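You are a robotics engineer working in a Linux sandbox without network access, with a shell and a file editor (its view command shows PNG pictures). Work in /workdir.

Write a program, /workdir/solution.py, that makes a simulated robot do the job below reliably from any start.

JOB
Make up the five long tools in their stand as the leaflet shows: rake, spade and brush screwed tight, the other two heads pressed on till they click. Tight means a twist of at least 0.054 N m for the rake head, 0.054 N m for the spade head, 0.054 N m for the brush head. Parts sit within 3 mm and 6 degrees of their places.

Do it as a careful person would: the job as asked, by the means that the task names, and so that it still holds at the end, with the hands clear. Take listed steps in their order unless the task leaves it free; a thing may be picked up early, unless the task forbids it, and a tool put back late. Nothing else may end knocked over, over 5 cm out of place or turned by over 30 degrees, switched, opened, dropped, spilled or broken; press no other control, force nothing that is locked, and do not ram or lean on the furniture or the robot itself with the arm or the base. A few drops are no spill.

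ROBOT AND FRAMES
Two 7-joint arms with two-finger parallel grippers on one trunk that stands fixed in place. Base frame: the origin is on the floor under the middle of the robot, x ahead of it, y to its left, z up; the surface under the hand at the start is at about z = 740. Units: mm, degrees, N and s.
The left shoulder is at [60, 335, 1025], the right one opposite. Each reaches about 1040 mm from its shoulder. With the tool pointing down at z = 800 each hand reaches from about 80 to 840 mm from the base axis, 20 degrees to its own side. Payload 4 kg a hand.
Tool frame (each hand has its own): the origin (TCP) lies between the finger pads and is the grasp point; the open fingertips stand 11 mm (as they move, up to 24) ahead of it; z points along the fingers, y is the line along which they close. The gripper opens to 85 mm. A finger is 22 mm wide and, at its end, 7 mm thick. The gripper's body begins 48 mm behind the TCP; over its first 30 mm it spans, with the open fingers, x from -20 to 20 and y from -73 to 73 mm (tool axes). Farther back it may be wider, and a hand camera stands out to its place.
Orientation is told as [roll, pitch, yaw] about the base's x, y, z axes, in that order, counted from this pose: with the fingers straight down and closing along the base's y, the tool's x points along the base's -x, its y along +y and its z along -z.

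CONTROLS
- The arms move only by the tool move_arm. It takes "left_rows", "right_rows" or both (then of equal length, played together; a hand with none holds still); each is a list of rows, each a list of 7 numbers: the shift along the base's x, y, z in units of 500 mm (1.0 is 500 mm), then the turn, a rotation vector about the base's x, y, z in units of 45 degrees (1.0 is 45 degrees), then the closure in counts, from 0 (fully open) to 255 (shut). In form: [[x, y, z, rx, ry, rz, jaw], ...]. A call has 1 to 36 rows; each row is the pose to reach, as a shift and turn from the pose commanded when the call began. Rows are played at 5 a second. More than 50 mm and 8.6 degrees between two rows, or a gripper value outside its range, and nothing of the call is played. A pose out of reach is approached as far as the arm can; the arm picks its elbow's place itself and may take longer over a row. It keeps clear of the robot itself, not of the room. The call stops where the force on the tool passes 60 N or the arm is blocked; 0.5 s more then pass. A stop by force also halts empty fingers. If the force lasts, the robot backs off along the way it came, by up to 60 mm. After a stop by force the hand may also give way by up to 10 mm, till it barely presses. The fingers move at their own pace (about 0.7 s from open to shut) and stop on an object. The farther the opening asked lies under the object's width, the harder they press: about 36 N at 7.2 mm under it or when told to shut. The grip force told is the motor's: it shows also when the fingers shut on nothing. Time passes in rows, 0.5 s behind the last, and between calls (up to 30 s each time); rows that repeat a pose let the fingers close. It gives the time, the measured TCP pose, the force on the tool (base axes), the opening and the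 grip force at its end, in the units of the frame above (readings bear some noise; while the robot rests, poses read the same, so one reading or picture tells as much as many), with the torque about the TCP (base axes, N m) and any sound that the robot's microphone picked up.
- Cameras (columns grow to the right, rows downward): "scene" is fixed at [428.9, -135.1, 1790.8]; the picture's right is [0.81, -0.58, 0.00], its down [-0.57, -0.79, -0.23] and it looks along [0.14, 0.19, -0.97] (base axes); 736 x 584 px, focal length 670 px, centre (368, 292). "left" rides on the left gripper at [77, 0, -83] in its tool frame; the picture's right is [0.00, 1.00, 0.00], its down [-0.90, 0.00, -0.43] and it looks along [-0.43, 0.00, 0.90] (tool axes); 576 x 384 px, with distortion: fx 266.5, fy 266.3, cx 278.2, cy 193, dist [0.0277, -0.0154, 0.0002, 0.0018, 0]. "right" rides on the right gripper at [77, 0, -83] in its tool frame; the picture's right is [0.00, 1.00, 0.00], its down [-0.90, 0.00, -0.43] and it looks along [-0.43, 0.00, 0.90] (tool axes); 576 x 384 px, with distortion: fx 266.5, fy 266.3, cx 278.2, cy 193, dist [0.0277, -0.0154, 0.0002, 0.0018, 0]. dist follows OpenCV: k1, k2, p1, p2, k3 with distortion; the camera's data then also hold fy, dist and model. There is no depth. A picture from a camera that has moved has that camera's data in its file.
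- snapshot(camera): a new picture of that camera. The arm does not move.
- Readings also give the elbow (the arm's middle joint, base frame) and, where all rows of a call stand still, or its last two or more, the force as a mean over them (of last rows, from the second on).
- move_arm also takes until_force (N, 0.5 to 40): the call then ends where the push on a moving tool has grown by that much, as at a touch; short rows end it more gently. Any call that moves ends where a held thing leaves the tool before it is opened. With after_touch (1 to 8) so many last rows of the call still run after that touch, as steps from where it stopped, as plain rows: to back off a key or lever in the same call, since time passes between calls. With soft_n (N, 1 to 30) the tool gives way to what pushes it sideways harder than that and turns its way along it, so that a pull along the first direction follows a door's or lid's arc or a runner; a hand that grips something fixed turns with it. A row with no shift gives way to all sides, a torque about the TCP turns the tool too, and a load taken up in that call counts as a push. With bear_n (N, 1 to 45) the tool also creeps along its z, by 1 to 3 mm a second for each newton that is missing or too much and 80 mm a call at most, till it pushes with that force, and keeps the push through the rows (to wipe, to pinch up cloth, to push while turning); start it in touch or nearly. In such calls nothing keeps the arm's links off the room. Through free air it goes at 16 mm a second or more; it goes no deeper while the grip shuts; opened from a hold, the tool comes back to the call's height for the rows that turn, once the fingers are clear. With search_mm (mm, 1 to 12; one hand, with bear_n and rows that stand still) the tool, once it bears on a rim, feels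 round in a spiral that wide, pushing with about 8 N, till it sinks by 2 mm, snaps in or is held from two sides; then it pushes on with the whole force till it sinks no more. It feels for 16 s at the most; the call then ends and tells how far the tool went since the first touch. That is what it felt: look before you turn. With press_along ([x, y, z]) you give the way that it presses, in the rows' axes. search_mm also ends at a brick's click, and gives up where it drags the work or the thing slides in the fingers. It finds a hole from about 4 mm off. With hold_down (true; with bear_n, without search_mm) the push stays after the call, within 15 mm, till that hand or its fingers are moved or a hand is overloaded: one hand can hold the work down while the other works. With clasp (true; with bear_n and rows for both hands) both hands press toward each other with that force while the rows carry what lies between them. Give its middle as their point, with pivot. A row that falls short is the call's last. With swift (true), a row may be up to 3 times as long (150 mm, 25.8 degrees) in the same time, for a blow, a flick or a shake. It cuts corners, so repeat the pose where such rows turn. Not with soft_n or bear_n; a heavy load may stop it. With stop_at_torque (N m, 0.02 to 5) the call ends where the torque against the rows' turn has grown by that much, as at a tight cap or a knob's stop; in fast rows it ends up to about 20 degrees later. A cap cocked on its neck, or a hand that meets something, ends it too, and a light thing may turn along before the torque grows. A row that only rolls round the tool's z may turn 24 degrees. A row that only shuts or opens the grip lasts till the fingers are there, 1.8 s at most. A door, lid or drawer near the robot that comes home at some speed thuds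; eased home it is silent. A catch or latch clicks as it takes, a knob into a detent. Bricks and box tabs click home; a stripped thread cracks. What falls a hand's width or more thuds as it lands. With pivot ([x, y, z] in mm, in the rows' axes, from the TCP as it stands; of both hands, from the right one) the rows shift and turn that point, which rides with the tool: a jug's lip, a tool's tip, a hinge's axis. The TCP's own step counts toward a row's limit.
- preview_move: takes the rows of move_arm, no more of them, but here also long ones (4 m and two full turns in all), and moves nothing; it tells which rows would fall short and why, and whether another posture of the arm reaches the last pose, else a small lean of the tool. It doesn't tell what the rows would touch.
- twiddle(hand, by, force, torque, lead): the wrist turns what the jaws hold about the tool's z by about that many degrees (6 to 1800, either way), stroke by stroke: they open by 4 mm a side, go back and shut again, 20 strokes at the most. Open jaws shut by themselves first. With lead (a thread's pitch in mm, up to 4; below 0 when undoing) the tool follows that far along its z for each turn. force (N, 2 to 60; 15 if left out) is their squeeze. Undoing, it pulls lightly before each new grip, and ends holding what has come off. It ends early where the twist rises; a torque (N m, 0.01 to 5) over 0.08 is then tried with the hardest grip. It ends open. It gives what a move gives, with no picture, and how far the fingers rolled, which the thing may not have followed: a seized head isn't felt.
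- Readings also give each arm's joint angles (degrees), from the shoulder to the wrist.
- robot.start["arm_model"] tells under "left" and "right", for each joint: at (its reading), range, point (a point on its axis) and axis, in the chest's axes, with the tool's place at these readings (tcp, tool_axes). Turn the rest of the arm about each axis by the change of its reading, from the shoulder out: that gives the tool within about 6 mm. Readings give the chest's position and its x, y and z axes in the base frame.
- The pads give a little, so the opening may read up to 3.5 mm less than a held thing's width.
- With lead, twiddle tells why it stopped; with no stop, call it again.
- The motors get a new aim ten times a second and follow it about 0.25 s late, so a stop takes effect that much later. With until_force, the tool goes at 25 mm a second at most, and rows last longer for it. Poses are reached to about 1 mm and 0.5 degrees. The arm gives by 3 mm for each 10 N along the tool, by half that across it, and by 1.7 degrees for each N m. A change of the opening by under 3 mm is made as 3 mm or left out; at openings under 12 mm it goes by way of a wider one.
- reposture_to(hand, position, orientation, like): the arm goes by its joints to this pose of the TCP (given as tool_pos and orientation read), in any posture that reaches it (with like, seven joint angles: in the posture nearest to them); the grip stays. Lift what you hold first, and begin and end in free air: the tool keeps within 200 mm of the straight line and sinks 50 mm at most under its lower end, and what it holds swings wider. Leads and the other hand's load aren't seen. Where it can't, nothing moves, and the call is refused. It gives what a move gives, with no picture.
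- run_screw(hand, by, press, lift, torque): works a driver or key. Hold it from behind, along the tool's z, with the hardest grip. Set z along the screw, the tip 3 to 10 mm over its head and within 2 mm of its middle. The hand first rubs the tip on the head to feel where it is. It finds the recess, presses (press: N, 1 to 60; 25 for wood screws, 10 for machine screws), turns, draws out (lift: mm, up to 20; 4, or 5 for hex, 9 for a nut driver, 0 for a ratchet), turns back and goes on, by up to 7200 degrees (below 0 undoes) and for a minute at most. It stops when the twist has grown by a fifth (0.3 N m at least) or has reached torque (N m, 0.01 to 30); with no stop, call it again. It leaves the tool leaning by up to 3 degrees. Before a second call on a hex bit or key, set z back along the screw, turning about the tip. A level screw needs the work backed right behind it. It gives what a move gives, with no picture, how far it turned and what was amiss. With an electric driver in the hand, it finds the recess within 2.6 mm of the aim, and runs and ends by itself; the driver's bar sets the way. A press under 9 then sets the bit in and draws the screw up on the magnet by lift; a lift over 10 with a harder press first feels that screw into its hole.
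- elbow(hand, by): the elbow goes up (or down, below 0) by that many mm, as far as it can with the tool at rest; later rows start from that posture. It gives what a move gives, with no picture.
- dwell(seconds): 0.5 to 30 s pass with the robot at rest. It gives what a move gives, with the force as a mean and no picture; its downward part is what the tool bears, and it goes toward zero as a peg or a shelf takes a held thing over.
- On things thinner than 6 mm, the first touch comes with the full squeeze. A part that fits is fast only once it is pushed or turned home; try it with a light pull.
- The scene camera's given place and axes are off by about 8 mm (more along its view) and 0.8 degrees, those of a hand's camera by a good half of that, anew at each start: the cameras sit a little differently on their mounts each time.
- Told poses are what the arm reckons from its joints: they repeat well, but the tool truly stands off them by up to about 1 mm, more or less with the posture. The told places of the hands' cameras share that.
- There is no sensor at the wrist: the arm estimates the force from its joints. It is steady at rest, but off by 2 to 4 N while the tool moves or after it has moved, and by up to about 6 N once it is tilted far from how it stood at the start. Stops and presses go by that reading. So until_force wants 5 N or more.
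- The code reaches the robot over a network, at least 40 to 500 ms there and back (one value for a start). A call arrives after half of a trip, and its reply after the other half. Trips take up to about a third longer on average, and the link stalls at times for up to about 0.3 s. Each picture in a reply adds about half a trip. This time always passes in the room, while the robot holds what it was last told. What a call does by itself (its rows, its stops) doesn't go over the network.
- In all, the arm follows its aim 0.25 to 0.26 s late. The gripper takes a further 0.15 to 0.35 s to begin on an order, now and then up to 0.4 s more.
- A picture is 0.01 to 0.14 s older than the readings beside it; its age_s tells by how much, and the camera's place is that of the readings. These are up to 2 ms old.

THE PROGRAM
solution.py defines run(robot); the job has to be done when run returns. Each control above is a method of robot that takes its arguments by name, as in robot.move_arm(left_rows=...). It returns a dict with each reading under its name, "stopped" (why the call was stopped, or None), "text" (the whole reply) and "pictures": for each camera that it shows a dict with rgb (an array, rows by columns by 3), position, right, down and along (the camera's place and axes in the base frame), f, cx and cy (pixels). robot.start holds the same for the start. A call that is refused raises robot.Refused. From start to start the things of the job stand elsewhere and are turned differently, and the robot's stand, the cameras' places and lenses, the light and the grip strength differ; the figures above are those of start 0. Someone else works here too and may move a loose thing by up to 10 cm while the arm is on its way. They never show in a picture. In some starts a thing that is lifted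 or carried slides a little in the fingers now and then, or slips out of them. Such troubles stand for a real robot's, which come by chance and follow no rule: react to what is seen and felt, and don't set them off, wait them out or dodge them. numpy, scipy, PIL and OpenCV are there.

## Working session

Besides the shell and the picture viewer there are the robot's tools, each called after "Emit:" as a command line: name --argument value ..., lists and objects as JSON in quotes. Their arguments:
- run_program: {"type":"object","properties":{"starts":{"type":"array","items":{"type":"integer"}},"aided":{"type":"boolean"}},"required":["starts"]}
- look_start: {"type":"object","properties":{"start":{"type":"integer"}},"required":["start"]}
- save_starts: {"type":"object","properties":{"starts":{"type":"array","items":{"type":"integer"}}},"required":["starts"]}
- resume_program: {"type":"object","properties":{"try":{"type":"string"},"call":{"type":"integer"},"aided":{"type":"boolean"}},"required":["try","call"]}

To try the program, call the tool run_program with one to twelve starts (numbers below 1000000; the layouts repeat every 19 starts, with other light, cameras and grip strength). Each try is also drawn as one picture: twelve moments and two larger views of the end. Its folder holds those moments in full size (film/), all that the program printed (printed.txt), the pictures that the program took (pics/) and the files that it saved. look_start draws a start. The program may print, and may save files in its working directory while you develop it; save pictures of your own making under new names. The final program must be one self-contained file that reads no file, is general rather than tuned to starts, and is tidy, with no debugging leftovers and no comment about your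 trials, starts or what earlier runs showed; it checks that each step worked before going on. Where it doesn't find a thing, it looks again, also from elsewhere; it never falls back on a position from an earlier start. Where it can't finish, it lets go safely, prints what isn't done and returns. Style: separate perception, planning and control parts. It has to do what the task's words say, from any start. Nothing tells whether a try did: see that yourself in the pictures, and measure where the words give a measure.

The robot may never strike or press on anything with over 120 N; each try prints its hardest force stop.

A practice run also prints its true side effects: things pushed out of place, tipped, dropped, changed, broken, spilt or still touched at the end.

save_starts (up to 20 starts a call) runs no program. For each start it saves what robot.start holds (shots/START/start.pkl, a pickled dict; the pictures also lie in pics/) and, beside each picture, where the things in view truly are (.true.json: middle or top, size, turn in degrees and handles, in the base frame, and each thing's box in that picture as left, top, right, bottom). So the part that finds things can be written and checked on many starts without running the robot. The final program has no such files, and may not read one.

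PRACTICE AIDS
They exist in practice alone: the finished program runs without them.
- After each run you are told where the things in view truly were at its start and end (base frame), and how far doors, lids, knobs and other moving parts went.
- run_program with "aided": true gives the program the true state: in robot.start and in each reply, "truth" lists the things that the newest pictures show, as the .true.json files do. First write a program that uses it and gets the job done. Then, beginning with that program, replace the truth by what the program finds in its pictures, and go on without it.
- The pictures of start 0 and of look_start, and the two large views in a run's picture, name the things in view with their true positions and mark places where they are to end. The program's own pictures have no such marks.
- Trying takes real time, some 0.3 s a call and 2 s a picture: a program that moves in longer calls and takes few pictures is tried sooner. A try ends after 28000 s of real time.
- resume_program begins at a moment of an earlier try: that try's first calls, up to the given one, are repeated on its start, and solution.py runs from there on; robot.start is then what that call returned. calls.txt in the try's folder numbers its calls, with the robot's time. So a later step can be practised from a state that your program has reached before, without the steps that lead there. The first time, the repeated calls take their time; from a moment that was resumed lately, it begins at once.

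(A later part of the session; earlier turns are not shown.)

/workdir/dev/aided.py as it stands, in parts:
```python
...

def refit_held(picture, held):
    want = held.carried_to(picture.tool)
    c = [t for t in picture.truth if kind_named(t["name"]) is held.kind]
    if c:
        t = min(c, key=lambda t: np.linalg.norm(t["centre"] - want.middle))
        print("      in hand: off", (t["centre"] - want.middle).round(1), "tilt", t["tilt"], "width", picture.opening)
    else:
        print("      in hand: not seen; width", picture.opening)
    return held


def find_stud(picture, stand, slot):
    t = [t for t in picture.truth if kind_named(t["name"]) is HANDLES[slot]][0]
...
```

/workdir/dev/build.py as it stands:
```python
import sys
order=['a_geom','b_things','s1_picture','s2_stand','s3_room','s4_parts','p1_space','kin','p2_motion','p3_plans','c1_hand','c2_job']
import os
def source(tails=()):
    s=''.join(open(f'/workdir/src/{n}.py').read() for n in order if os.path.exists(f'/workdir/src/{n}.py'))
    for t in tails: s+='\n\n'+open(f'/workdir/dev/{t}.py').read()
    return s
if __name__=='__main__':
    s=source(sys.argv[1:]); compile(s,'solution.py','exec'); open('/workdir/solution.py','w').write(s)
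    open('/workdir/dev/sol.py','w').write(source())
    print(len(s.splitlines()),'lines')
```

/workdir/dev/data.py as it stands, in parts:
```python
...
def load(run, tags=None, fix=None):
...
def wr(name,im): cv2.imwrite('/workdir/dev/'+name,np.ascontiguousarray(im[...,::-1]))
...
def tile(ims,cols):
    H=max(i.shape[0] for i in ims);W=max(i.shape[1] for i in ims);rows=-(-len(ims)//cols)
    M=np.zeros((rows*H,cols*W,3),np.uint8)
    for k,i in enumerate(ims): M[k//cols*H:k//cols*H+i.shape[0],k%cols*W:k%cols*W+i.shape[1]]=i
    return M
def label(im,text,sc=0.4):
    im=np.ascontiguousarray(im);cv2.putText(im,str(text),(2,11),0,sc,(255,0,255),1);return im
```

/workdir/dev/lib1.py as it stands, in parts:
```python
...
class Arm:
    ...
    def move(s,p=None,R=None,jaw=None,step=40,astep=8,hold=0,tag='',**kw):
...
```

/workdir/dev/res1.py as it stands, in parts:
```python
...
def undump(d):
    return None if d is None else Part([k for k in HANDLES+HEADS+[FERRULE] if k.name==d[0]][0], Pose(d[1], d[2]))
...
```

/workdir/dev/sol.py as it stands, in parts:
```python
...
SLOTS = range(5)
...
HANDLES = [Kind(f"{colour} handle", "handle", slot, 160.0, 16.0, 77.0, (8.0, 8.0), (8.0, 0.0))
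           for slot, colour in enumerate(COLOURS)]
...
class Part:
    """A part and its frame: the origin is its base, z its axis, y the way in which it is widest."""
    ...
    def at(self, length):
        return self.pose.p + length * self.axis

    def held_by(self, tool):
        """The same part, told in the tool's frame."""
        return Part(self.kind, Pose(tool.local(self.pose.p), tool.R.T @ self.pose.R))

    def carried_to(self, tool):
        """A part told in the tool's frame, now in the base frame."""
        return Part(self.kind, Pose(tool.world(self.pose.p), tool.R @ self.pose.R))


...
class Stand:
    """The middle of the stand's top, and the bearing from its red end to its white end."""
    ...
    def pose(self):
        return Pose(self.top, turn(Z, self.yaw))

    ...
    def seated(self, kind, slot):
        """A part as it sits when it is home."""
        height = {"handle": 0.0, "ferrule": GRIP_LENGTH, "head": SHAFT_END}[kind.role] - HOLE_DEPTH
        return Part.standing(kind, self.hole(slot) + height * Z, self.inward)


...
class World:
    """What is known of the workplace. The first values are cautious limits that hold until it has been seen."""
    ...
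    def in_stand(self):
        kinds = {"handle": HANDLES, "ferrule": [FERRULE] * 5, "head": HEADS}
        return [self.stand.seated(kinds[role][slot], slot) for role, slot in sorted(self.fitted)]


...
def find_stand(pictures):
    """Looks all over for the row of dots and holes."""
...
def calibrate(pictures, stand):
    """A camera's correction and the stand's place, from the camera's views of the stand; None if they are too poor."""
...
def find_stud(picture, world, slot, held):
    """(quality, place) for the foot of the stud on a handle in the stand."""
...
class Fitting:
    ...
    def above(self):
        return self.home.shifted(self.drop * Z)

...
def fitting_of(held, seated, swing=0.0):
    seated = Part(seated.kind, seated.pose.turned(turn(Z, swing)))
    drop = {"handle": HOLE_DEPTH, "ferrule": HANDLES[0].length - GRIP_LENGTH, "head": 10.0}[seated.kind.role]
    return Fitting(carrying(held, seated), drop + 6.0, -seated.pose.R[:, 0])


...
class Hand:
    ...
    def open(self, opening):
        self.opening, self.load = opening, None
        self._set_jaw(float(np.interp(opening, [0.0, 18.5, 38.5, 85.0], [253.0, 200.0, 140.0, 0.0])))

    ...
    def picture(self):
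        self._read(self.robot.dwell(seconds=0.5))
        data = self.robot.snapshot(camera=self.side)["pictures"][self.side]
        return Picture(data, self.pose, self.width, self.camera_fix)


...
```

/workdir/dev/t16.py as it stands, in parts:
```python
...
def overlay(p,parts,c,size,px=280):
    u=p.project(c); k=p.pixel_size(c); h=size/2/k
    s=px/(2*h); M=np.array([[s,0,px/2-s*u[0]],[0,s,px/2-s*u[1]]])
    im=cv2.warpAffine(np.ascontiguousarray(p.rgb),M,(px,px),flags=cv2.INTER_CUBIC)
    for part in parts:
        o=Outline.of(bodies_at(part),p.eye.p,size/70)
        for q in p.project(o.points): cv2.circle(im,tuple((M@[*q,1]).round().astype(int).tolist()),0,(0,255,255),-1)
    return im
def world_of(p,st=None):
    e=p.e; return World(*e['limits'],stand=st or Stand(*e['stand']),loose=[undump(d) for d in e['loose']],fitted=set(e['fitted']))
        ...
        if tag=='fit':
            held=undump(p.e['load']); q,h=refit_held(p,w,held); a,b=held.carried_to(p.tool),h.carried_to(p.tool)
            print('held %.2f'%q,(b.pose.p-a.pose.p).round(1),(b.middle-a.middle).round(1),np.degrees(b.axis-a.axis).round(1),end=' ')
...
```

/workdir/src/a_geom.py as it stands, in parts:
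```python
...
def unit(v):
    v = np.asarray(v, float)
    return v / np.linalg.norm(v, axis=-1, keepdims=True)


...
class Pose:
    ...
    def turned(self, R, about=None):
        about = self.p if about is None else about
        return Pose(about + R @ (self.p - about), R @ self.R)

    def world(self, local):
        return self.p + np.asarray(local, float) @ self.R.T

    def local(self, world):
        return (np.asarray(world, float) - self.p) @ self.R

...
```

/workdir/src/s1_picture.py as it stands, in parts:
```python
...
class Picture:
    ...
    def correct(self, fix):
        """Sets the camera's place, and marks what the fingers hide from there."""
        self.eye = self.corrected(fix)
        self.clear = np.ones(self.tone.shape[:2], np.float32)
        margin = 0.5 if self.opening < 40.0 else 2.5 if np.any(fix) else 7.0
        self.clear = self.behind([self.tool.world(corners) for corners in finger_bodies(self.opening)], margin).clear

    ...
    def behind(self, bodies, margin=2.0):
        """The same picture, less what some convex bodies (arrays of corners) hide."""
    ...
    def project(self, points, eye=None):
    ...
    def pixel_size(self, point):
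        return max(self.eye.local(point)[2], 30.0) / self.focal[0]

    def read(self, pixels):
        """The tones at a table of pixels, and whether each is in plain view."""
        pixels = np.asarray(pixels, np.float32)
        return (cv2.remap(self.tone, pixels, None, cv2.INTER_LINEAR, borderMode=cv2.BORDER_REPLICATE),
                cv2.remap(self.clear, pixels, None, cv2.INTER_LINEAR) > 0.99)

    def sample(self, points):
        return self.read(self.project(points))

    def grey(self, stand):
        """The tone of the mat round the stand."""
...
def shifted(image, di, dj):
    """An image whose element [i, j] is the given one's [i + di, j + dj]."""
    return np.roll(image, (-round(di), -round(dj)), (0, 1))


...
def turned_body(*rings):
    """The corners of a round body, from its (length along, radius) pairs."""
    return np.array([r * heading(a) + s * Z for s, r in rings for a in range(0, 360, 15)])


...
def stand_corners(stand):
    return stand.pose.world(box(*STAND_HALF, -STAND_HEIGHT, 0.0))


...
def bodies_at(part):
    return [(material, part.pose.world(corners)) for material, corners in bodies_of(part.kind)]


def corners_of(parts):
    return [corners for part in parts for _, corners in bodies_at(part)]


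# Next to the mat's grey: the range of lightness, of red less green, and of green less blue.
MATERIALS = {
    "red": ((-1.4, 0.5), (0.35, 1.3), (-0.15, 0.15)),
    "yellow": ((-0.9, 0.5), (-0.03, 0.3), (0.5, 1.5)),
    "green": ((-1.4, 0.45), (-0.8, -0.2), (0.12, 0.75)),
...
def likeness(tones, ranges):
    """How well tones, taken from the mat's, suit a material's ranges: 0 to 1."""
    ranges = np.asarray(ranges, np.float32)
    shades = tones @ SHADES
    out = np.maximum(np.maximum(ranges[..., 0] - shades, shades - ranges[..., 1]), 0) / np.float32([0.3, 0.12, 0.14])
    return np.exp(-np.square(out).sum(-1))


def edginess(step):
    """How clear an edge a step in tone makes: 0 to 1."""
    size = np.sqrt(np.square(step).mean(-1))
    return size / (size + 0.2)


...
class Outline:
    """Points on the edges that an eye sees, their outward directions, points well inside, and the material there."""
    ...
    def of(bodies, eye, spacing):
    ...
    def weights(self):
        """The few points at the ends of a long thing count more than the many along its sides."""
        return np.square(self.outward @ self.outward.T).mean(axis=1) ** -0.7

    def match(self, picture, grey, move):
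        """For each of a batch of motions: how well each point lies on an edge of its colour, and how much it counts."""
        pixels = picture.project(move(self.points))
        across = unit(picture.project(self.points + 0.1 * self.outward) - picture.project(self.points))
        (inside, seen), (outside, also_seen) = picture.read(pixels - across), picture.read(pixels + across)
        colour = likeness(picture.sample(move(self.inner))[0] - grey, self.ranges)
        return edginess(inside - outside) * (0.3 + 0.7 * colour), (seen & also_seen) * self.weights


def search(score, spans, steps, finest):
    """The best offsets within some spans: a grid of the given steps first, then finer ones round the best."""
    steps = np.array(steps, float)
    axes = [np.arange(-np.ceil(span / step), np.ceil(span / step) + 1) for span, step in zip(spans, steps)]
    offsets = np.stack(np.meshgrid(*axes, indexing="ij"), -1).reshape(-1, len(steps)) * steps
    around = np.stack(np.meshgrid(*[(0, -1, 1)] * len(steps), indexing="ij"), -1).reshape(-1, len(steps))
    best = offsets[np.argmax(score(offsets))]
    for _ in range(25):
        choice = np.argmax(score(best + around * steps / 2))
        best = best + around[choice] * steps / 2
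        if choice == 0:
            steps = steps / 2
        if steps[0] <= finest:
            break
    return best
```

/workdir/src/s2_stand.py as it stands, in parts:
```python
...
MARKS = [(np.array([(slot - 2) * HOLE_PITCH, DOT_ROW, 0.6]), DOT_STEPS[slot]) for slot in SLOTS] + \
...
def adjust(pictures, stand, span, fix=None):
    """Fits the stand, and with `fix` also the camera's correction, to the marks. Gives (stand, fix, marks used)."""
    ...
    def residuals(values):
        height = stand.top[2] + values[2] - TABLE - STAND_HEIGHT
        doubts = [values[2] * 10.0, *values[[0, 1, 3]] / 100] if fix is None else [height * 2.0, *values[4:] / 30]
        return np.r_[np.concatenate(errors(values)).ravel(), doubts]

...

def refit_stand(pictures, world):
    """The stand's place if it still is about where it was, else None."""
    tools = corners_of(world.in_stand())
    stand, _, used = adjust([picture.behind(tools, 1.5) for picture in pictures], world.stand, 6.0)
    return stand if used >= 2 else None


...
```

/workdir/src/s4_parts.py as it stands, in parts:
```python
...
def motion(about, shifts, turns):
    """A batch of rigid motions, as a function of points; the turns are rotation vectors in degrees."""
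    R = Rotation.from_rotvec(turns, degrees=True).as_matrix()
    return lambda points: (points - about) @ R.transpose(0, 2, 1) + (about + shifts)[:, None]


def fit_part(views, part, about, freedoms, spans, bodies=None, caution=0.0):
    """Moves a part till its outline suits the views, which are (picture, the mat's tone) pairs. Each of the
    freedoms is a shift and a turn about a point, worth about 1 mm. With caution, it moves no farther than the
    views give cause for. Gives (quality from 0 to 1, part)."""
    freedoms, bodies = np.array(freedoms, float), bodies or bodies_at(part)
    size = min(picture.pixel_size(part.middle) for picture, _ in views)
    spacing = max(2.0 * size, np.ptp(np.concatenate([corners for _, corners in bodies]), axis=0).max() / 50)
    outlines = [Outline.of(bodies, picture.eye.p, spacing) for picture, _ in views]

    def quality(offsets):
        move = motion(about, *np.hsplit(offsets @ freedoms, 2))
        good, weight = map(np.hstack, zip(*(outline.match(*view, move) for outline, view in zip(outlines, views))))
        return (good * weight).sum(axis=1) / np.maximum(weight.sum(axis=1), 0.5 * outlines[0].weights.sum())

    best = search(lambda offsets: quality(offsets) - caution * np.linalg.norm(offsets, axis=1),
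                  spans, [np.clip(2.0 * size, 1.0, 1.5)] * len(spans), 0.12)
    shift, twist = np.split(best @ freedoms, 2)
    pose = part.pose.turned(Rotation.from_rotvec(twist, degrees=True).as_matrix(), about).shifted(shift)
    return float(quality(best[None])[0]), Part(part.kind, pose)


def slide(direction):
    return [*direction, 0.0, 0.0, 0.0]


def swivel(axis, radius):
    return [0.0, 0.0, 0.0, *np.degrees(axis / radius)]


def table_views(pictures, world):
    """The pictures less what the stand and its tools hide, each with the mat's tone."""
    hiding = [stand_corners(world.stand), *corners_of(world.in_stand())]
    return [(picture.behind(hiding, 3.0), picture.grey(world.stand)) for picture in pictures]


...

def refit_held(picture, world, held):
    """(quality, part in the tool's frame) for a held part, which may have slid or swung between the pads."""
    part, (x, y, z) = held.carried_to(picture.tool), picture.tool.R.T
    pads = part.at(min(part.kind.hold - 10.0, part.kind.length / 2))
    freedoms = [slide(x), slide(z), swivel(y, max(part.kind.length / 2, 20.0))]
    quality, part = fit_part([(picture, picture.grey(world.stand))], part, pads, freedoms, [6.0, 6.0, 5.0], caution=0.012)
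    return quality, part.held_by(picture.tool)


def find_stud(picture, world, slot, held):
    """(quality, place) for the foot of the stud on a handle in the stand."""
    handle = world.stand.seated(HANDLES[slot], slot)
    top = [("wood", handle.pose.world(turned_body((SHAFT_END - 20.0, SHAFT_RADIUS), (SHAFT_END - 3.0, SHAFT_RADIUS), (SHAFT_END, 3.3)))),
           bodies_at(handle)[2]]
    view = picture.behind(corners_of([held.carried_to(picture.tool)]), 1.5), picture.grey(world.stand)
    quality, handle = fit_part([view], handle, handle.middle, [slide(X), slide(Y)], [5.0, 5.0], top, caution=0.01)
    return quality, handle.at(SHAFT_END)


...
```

View /workdir/dev/a.png

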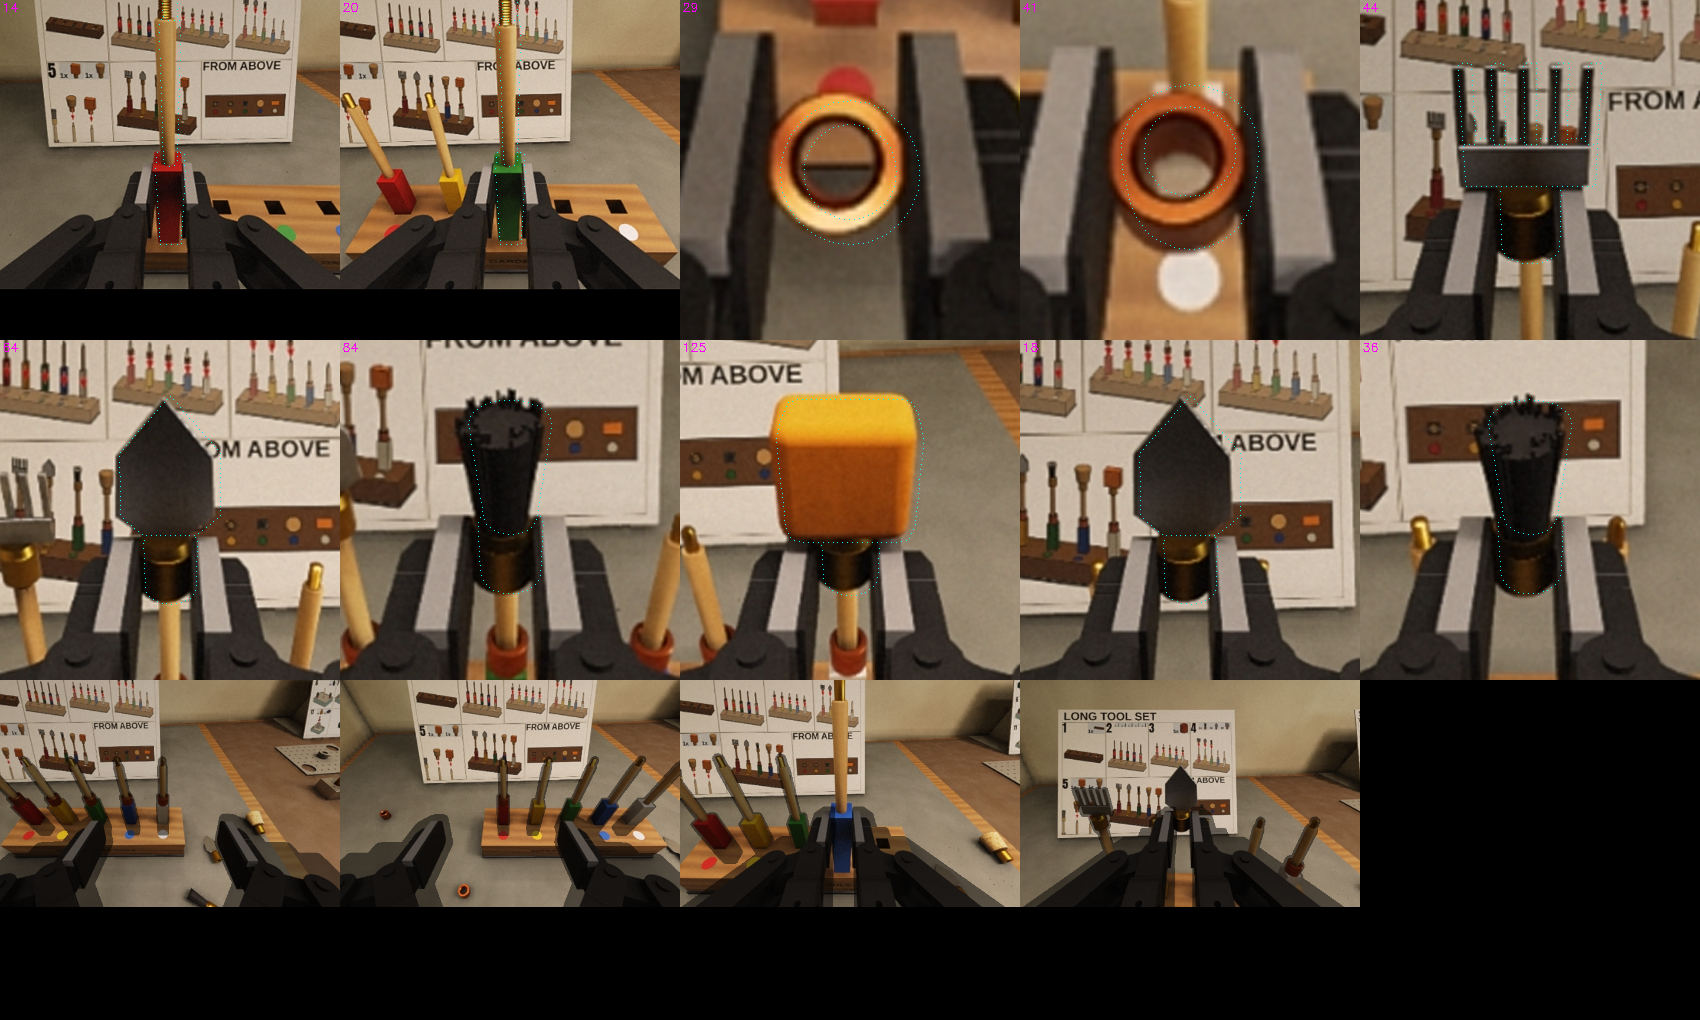

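```bash
cd /workdir/src; python - <<'E'
s=open('s1_picture.py').read()
s=s.replace('''def corners_of(parts):
    return [corners for part in parts for _, corners in bodies_at(part)]
''','''def corners_of(parts):
    return [corners for part in parts for _, corners in bodies_at(part)]


def tool_corners(world):
    """What stands up out of the stand."""
    return [np.maximum(corners, [-np.inf, -np.inf, world.stand.top[2]]) for corners in corners_of(world.in_stand())]
''')
s=s.replace('''        colour = likeness(picture.sample(move(self.inner))[0] - grey, self.ranges)
''','''        colour = 1.0 if grey is None else likeness(picture.sample(move(self.inner))[0] - grey, self.ranges)
''')
open('s1_picture.py','w').write(s)
s=open('s2_stand.py').read()
s=s.replace('''def refit_stand(pictures, world):
    """The stand's place if it still is about where it was, else None."""
    tools = corners_of(world.in_stand())
    stand, _, used = adjust([picture.behind(tools, 1.5) for picture in pictures], world.stand, 6.0)
''','''def refit_stand(pictures, world):
    """The stand's place if it still is about where it was, else None."""
    stand, _, used = adjust([picture.behind(tool_corners(world), 1.0) for picture in pictures], world.stand, 6.0)
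''')
open('s2_stand.py','w').write(s)
s=open('s4_parts.py').read()
s=s.replace("hiding = [stand_corners(world.stand), *corners_of(world.in_stand())]","hiding = [stand_corners(world.stand), *tool_corners(world)]")
a=s.index('def refit_held'); b=s.index('def find_stud')
s=s[:a]+'''def refit_held(picture, held):
    """(quality, part in the tool's frame) for a held part, which may have slid or swung between the pads."""
    part, (x, y, z) = held.carried_to(picture.tool), picture.tool.R.T
    view = picture, None    # in the hand's shade, colours tell nothing
    part = fit_part([view], part, part.middle, [slide(y), slide(x)], [2.5, 6.0], caution=0.01)[1].pose.p - part.pose.p
    freedoms = [slide(x), slide(z), swivel(y, 80.0)][:3 if held.kind.role == "handle" else 2]
    part = held.carried_to(picture.tool.shifted((part @ y) * y))
    quality, part = fit_part([view], part, part.at(part.kind.hold - 10.0), freedoms, [8.0] * len(freedoms), caution=0.012)
    return quality, part.held_by(picture.tool)


'''+s[b:]
s=s.replace("""    view = picture.behind(corners_of([held.carried_to(picture.tool)]), 1.5), picture.grey(world.stand)
""","""    view = picture.behind(corners_of([held.carried_to(picture.tool)]), 1.5), picture.grey(world.stand)
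""")
open('s4_parts.py','w').write(s)
E
cd ../dev; python build.py; sed -i 's/refit_held(p,w,held)/refit_held(p,held)/' t16.py; python t16.py | grep -v pick; cat > t18.py <<'E'
from t16 import *
P=load('/workdir/runs/020_start0',('fit',))
st=Stand(np.array([700,0,782.]),-90.)
for p0,kind in ((P[0],HANDLES[0]),):
  held=undump(p0.e['load']); rel=Pose(p0.tool.local(p0.told.p),p0.tool.R.T@p0.told.R)
  for back,side,up in [(45,0,20),(45,55,20),(70,55,20),(70,55,0),(70,0,0),(90,0,0),(90,55,0),(70,28,0),(70,-28,0),(110,0,0),(90,28,0)]:
    out=[]
    for slot in SLOTS:
        f=fitting_of(held,st.seated(kind,slot)); tool=f.above.shifted(up*Z+back*f.away+side*np.cross(Z,f.away))
        p=copy(p0); p.tool=tool; p.told=Pose(tool.world(rel.p),tool.R@rel.R); p.correct(np.full(6,1e-6))
        w=World(stand=st,fitted={('handle',s) for s in range(slot)})
        q=p.behind(tool_corners(w)+corners_of([held.carried_to(tool)]),1.0)
        vis=[q.sample(st.pose.world(place+9*turned_body((0,1)))[None])[1].mean()>0.88 for place,_ in MARKS]
        out.append(''.join('ox'[i>=5] if v else '.' for i,v in enumerate(vis)))
    print(back,side,up,' '.join(out))
E
python t18.py
```

```text
1615 lines
{'left': array([-1.6197812 , -1.52637669,  8.95189624, -0.35915184,  0.20328693,
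       -0.23777478]), 'right': array([ 1.54773172,  0.93943881, -0.18412077, -0.28846603,  0.12967938,
       -0.05779547])} Stand(top=array([696.87841768, -31.74027287, 781.3155164 ]), yaw=np.float64(-95.73594513716962))
14 fit red handle stand (array([-0.5, -0.5, -0. ]), -0.1) held 0.69 [1.3 1.6 0.3] [0.6 1.7 0.3] [-0.5  0.1 -0. ] 0.1s
15 inspect red handle stand (array([-0.1, -0.1,  0. ]), -0.1) seated 0.52 1.0 absent 0.12 7.2 0.0s
17 fit yellow handle stand (array([-0.6, -0.6,  0. ]), 0.0) held 0.65 [-4.9  2.  -0. ] [-1.3  1.6 -0.1] [ 2.5 -0.3 -0.1] 0.1s
18 inspect yellow handle stand (array([-0.4, -0.1,  0. ]), -0.0) seated 0.47 1.1 absent 0.10 7.5 0.0s
20 fit green handle stand None held 0.67 [ 3.8  1.3 -1.4] [ 1.2  1.6 -1.5] [-1.9  0.2 -0. ] 0.1s
21 inspect green handle stand (array([-0.9,  0.2,  0. ]), 0.5) seated 0.47 0.0 absent 0.06 0.0 0.0s
23 fit blue handle stand None held 0.70 [0.1 1.6 0.3] [-0.2  1.6  0.3] [-0.2  0.   0. ] 0.1s
24 inspect blue handle stand (array([-0. , -0.1,  0. ]), 0.0) seated 0.54 0.3 absent 0.05 -0.1 0.0s
26 fit white handle stand None held 0.68 [-0.   1.3  0.4] [-0.   1.3  0.4] [ 0. -0.  0.] 0.1s
27 inspect white handle stand (array([-0.1, -0. ,  0. ]), -0.1) seated 0.47 0.8 0.0s
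29 fit ferrule stand (array([ 0.7, -0. ,  0. ]), -0.1) held 0.79 [ 1.2  1.3 -1.4] [ 1.2  1.3 -1.4] [ 0. -0. -0.] stud 0.47 [0.6 0.3] 0.0s
30 inspect ferrule stand (array([-0.7,  0.3,  0. ]), -0.1) seated 0.48 1.8 absent 0.19 5.7 0.0s
32 fit ferrule stand (array([ 0.5, -0.1,  0. ]), -0.1) held 0.79 [0.9 1.5 0.4] [0.9 1.5 0.4] [0. 0. 0.] stud 0.49 [0.3 0. ] 0.0s
33 inspect ferrule stand (array([-0.3,  0.1, -0. ]), -0.1) seated 0.50 0.6 absent 0.20 1.2 0.0s
35 fit ferrule stand (array([0.1, 0.1, 0. ]), -0.1) held 0.80 [-0.1  1.8  0.1] [-0.1  1.8  0.1] [ 0. -0.  0.] stud 0.50 [-0.6  0.5] 0.0s
36 inspect ferrule stand (array([-0.5,  0.3, -0. ]), 0.5) seated 0.52 0.1 absent 0.22 0.9 0.0s
38 fit ferrule stand (array([2.5, 0.2, 0. ]), 0.7) held 0.77 [ 1.4  1.4 -0. ] [ 1.4  1.4 -0. ] [ 0. -0.  0.] stud 0.47 [-0.1  0.6] 0.0s
39 inspect ferrule stand (array([ 0. , -0.1, -0. ]), -0.1) seated 0.51 0.8 absent 0.22 2.0 0.0s
41 fit ferrule stand (array([-0.3,  0.2,  0. ]), -0.1) held 0.75 [-0.   1.4 -0.7] [-0.   1.4 -0.7] [-0.  0.  0.] stud 0.52 [0.5 0.1] 0.0s
42 inspect ferrule stand (array([ 0.2, -0.2,  0. ]), -0.1) seated 0.54 -0.1 0.0s
44 fit rake stand None held 0.73 [ 0.3  1.4 -1.2] [ 0.3  1.4 -1.2] [-0. -0.  0.] stud 0.38 [-5.9 -0.1] 0.0s
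64 fit spade stand None held 0.76 [ 3.   1.1 -2.4] [ 3.   1.1 -2.4] [-0.  0. -0.] stud 0.35 [-5.  0.] 0.0s
84 fit brush stand None held 0.72 [-0.   1.8 -0.1] [-0.   1.8 -0.1] [0. 0. 0.] stud 0.00 [0. 0.] 0.0s
125 fit wiper stand (array([-0.3, -0.2,  0. ]), -0.1) held 0.68 [1.1 1.2 0.8] [1.1 1.2 0.8] [ 0. -0.  0.] stud 0.11 [-6.1 -0.4] 0.0s
0 inspect rake stand (array([-0.6,  0.1,  0. ]), -0.1) seated 0.42 3.0 absent 0.38 9.7 0.1s
16 inspect rake stand (array([-0.6, -0.1,  0. ]), -0.1) seated 0.46 -0.7 absent 0.35 9.4 0.1s
18 fit spade stand None held 0.74 [ 2.7  1.9 -1.9] [ 2.7  1.9 -1.9] [-0.  0.  0.] stud 0.25 [3.9 5.1] 0.0s
34 inspect spade stand (array([-0.3,  0.2, -0. ]), -0.2) seated 0.40 0.4 absent 0.19 8.0 0.0s
36 fit brush stand None held 0.69 [-0.5  1.7 -0.3] [-0.5  1.7 -0.3] [ 0. -0.  0.] stud 0.43 [1.5 0.8] 0.0s
55 inspect brush stand (array([-0.7,  0.2,  0. ]), 0.4) seated 0.72 0.8 absent 0.28 2.5 0.0s
45 0 20 ...o....xx ....o....x .......... o......... .o........
45 55 20 ....o....x .......... o......... .o........ ..o.......
70 55 20 ....o...xx .........x o......... .o........ ..o.......
70 55 0 ...oox.xxx o...o.x.xx oo.....x.x .oo.....x. ..oo.....x
70 0 0 ..oo..xxxx ...oo..xxx o...o...xx oo.......x .oo.......
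90 0 0 ..ooo.xxxx ...oo..xxx o...o...xx oo.......x .oo.......
90 55 0 ...oox.xxx o...o.x.xx oo.....x.x .oo.....x. ..oo.....x
70 28 0 ...oo..xxx ....o...xx o........x oo........ .oo.......
70 -28 0 ..oo..xxx. ...oo..xxx ....o...xx o........x oo........
110 0 0 .oooo.xxxx o.ooo..xxx oo.oo...xx ooo.o....x oooo......
90 28 0 ..ooo..xxx o..oo...xx oo..o....x ooo....... .ooo......
```

```bash
cd /workdir/src; python - <<'E'
s=open('s1_picture.py').read()
a=s.index('    def match(self, picture, grey, move):'); b=s.index('def search(')
s=s[:a]+'''    def across(self, picture):
        return unit(picture.project(self.points + 0.1 * self.outward) - picture.project(self.points))

    def match(self, picture, grey, move):
        """For each of a batch of motions: how well each point lies on an edge of its colour, and how much it counts."""
        pixels, across = picture.project(move(self.points)), self.across(picture)
        (inside, seen), (outside, also_seen) = picture.read(pixels - across), picture.read(pixels + across)
        colour = 1.0 if grey is None else likeness(picture.sample(move(self.inner))[0] - grey, self.ranges)
        return edginess(inside - outside) * (0.3 + 0.7 * colour), (seen & also_seen) * self.weights

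    def gaps(self, picture, move):
        """For a batch of like motions: how many pixels each point lies from the edge next to it, and how sure that is."""
        pixels, across, steps = picture.project(move(self.points)), self.across(picture), np.linspace(-2.5, 2.5, 11)
        tones, seen = picture.read(pixels[0] + steps[:, None, None] * across)
        slopes = np.square(np.square(np.diff(np.exp(tones), axis=0)).sum(-1)) + 1e-6
        edge = (steps[1:] - 0.25) @ slopes / slopes.sum(axis=0)
        return ((pixels - pixels[0]) * across).sum(-1) - edge, seen.all(axis=0) * edginess(tones[2] - tones[-3]) ** 2


'''+s[b:]
open('s1_picture.py','w').write(s)

s=open('s4_parts.py').read()
a=s.index('def fit_part'); b=s.index('def slide')
s=s[:a]+'''def fit_part(views, part, about, freedoms, spans, bodies=None, caution=0.0):
    """Moves a part till its outline suits the views, which are (picture, the mat's tone) pairs. Each of the
    freedoms is a shift and a turn about a point, worth about 1 mm. With caution, it moves no farther than the
    views give cause for. Gives (quality from 0 to 1, part)."""
    freedoms, bodies = np.array(freedoms, float), bodies or bodies_at(part)
    size = min(picture.pixel_size(part.middle) for picture, _ in views)
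    spacing = max(2.0 * size, np.ptp(np.concatenate([corners for _, corners in bodies]), axis=0).max() / 50)
    outlines = [Outline.of(bodies, picture.eye.p, spacing) for picture, _ in views]

    def moves(offsets):
        return motion(about, *np.hsplit(offsets @ freedoms, 2))

    def quality(offsets):
        good, weight = map(np.hstack, zip(*(o.match(*view, moves(offsets)) for o, view in zip(outlines, views))))
        return (good * weight).sum(axis=1) / np.maximum(weight.sum(axis=1), 0.5 * outlines[0].weights.sum())

    best = search(lambda offsets: quality(offsets) - caution * np.linalg.norm(offsets, axis=1),
                  spans, [np.clip(2.0 * size, 1.0, 1.5)] * len(spans), 0.2)
    score, nudges = float(quality(best[None])[0]), np.eye(len(spans) + 1, len(spans), -1)
    for _ in range(6):
        gaps, weight = map(np.hstack, zip(*(o.gaps(view[0], moves(best + nudges)) for o, view in zip(outlines, views))))
        slopes, weight = gaps[1:] - gaps[0], weight / (1 + np.square(gaps[0] / 0.6)) / (weight.sum() + 1e-6)
        stiffness = (slopes * weight) @ slopes.T + (caution / 5 + 1e-3) * np.eye(len(spans))
        best = best - np.linalg.solve(stiffness, (slopes * weight) @ gaps[0] + caution / 5 * best).clip(-1.5, 1.5)
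    shift, twist = np.split(best @ freedoms, 2)
    pose = part.pose.turned(Rotation.from_rotvec(twist, degrees=True).as_matrix(), about).shifted(shift)
    return score, Part(part.kind, pose)


'''+s[b:]
a=s.index('def refit_held'); b=s.index('def find_stud')
s=s[:a]+'''def refit_held(picture, held):
    """(quality, part in the tool's frame) for a held part, which may have slid or swung between the pads.
    In the hand's shade its colours tell nothing, and only a handle is long enough to show how far off it is."""
    part, (x, y, z) = held.carried_to(picture.tool), picture.tool.R.T
    upward = np.cross(y, unit(part.middle - picture.eye.p))
    quality, part = fit_part([(picture, None)], part, part.middle, [slide(y), slide(upward)], [2.5, 9.0], caution=0.005)
    if held.kind.role == "handle":
        part = held.carried_to(picture.tool.shifted((part.middle - held.carried_to(picture.tool).middle) @ y * y))
        freedoms = [slide(x), slide(z), swivel(y, 70.0), slide(y)]
        quality, part = fit_part([(picture, None)], part, part.at(70.0), freedoms, [10.0, 5.0, 6.0, 0.0], caution=0.01)
    return quality, part.held_by(picture.tool)


'''+s[b:]
open('s4_parts.py','w').write(s)
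s=open('s2_stand.py').read()
s=s.replace("doubts = [values[2] * 10.0, *values[[0, 1, 3]] / 100] if fix is None","doubts = values[:4] * [0.01, 0.01, 10.0, 2.0] if fix is None")
open('s2_stand.py','w').write(s)
E
cd ../dev; python build.py; python t16.py | cut -c1-190
```

```text
1635 lines
{'left': array([-1.6197812 , -1.52637669,  8.95189624, -0.35915184,  0.20328693,
       -0.23777478]), 'right': array([ 1.54773172,  0.93943881, -0.18412077, -0.28846603,  0.12967938,
       -0.05779547])} Stand(top=array([696.87841768, -31.74027287, 781.3155164 ]), yaw=np.float64(-95.73594513716962))
12 pick rake 0.68 [-0.5  1.6  0. ] -0.3 0.1s
13 pick red handle 0.68 [0.3 2.3 0. ] 0.4 0.0s
14 fit red handle stand (array([-0.6, -0.4, -0. ]), -0.0) held 0.69 [1.  1.6 0.5] [0.1 1.7 0.5] [-0.7  0.1 -0. ] 0.1s
15 inspect red handle stand (array([-0.1, -0.1,  0. ]), -0.0) seated 0.52 0.5 absent 0.12 7.2 0.0s
16 pick yellow handle 0.69 [0.1 1.7 0. ] -0.4 0.0s
17 fit yellow handle stand (array([-0.5, -0.6,  0. ]), 0.0) held 0.65 [-4.2  1.9 -1.6] [-2.1  1.6 -1.7] [ 1.6 -0.2 -0. ] 0.1s
18 inspect yellow handle stand (array([-0.5, -0.1,  0. ]), -0.0) seated 0.47 0.7 absent 0.10 7.5 0.0s
19 pick green handle 0.61 [1.  1.5 0. ] 0.3 0.0s
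20 fit green handle stand None held 0.67 [ 3.7  1.3 -1.3] [ 1.   1.5 -1.4] [-2.   0.2 -0. ] 0.1s
21 inspect green handle stand (array([-0.6,  0.1,  0. ]), 0.1) seated 0.47 0.5 absent 0.06 0.8 0.0s
22 pick blue handle 0.65 [1.2 1.9 0. ] 0.2 0.0s
23 fit blue handle stand None held 0.70 [0.1 1.6 0.5] [-0.7  1.6  0.5] [-0.6  0.1 -0. ] 0.1s
24 inspect blue handle stand (array([-0. , -0.1,  0. ]), 0.0) seated 0.54 0.2 absent 0.05 -0.4 0.0s
25 pick white handle 0.66 [0.5 1.8 0. ] 0.1 0.0s
26 fit white handle stand None held 0.67 [0.2 1.3 0.6] [-0.4  1.4  0.6] [-0.4  0.  -0. ] 0.1s
27 inspect white handle stand (array([-0., -0.,  0.]), -0.1) seated 0.47 0.5 0.0s
28 pick ferrule 0.65 [0.1 1.5 0. ] 0.0 0.0s
29 fit ferrule stand (array([0.4, 0.1, 0. ]), -0.0) held 0.79 [ 1.3  1.4 -0. ] [ 1.3  1.4 -0. ] [ 0. -0. -0.] stud 0.47 [ 0.5 -0.3] 0.0s
30 inspect ferrule stand (array([-0.7,  0.3,  0. ]), -0.0) seated 0.48 0.7 absent 0.17 0.4 0.0s
31 pick ferrule 0.64 [0.7 1.2 0. ] 0.0 0.0s
32 fit ferrule stand (array([0.2, 0. , 0. ]), -0.0) held 0.79 [ 0.7  1.6 -0. ] [ 0.7  1.6 -0. ] [0. 0. 0.] stud 0.49 [ 0.3 -0.2] 0.0s
33 inspect ferrule stand (array([-0.3,  0.1, -0. ]), -0.0) seated 0.50 0.7 absent 0.20 0.6 0.0s
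34 pick ferrule 0.58 [-0.2  1.4  0. ] 0.0 0.0s
35 fit ferrule stand (array([0.1, 0.1, 0. ]), -0.0) held 0.80 [-0.4  1.8  0. ] [-0.4  1.8  0. ] [ 0. -0.  0.] stud 0.50 [-1.7  0.6] 0.0s
36 inspect ferrule stand (array([-0.5,  0.1, -0. ]), 0.1) seated 0.52 0.2 absent 0.22 -0.1 0.0s
37 pick ferrule 0.64 [0.6 1.8 0. ] 0.0 0.0s
38 fit ferrule stand (array([2.2, 0.2, 0. ]), 0.5) held 0.77 [ 1.2  2.  -0. ] [ 1.2  2.  -0. ] [ 0. -0.  0.] stud 0.47 [-0.1  0.7] 0.0s
39 inspect ferrule stand (array([ 0. , -0.1, -0. ]), -0.0) seated 0.51 0.5 absent 0.22 1.0 0.0s
40 pick ferrule 0.69 [-0.1  1.2  0. ] 0.0 0.0s
41 fit ferrule stand (array([-0.2,  0.2,  0. ]), -0.1) held 0.75 [-0.4  1.4 -0.1] [-0.4  1.4 -0.1] [-0.  0.  0.] stud 0.52 [0.6 0.4] 0.0s
42 inspect ferrule stand (array([ 0.3, -0.2,  0. ]), -0.1) seated 0.54 -0.1 0.0s
43 pick rake 0.73 [2.  2.4 0. ] -1.6 0.1s
44 fit rake stand None held 0.72 [-0.3  1.5 -0.7] [-0.3  1.5 -0.7] [-0. -0.  0.] stud 0.38 [-3.9 -0.2] 0.0s
63 pick spade 0.70 [0.1 1.9 0. ] 0.5 0.0s
64 fit spade stand None held 0.65 [-0.4  1.6 -1. ] [-0.4  1.6 -1. ] [-0.  0. -0.] stud 0.27 [-4.5 -0.2] 0.0s
83 pick brush 0.69 [0.4 1.9 0. ] -3.9 0.0s
84 fit brush stand None held 0.72 [-0.1  1.8 -0.3] [-0.1  1.8 -0.3] [0. 0. 0.] stud 0.00 [0. 0.] 0.0s
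103 pick tamper 0.26 [ 4.2 -7.2  0. ] -8.4 0.0s
110 pick tamper 0.28 [5.1 0.6 0. ] 10.6 0.0s
117 pick tamper 0.28 [ 4.8 -0.7  0. ] 11.0 0.0s
124 pick wiper 0.61 [1.  1.7 0. ] -0.5 0.0s
125 fit wiper stand (array([-0.3, -0.2,  0. ]), -0.1) held 0.68 [0.9 1.3 0.8] [0.9 1.3 0.8] [ 0. -0.  0.] stud 0.10 [-0.3 -0.2] 0.0s
0 inspect rake stand (array([-0.7,  0.1,  0. ]), -0.0) seated 0.42 2.8 absent 0.37 10.0 0.1s
16 inspect rake stand (array([-0.7, -0.1,  0. ]), -0.0) seated 0.46 -0.6 absent 0.35 10.0 0.1s
17 pick spade 0.71 [-0.   2.1  0. ] 0.5 0.0s
18 fit spade stand None held 0.64 [-0.1  2.2 -0.5] [-0.1  2.2 -0.5] [-0.  0.  0.] stud 0.25 [4. 4.] 0.0s
34 inspect spade stand (array([-0.3,  0.2, -0. ]), -0.0) seated 0.41 -0.5 absent 0.19 7.4 0.0s
35 pick brush 0.68 [0.6 1.9 0. ] -4.1 0.0s
36 fit brush stand None held 0.69 [-0.2  1.3 -0.4] [-0.2  1.3 -0.4] [ 0. -0.  0.] stud 0.43 [-0.3  0. ] 0.0s
55 inspect brush stand (array([-0.6,  0. ,  0. ]), 0.1) seated 0.72 1.0 absent 0.28 2.7 0.0s
```

```bash
cd /workdir/dev; cat > t19.py <<'E'
from t16 import *
P=load('/workdir/runs/020_start0'); st=find_stand(P[:6]); fix={}
for side in ('left','right'): fix[side],st=calibrate([p for p in P[:12] if p.side==side],st)
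A={p.index:p for p in load('/workdir/runs/020_start0',('fit','inspect'),fix)}
ims=[]
for i in (17,20):
    p=A[i]; held=undump(p.e['load']); q,h=refit_held(p,held); b=h.carried_to(p.tool)
    for s in (2,80,152): ims.append(label(overlay(p,[b],b.at(s),40 if s>2 else 50,280),i))
for i in (29,32,35,38,41):
    p=A[i]; w=world_of(p,st); slot=p.e['task'][1]; held=undump(p.e['load']); q,s=find_stud(p,w,slot,held)
    hd=st.seated(HANDLES[slot],slot); hd=Part(hd.kind,hd.pose.shifted(s-hd.at(150)))
    ims.append(label(overlay(p,[hd],s,30,280),i))
wr('a.png',tile(ims,6))
E
python t19.py
```

```text
(no output)
```

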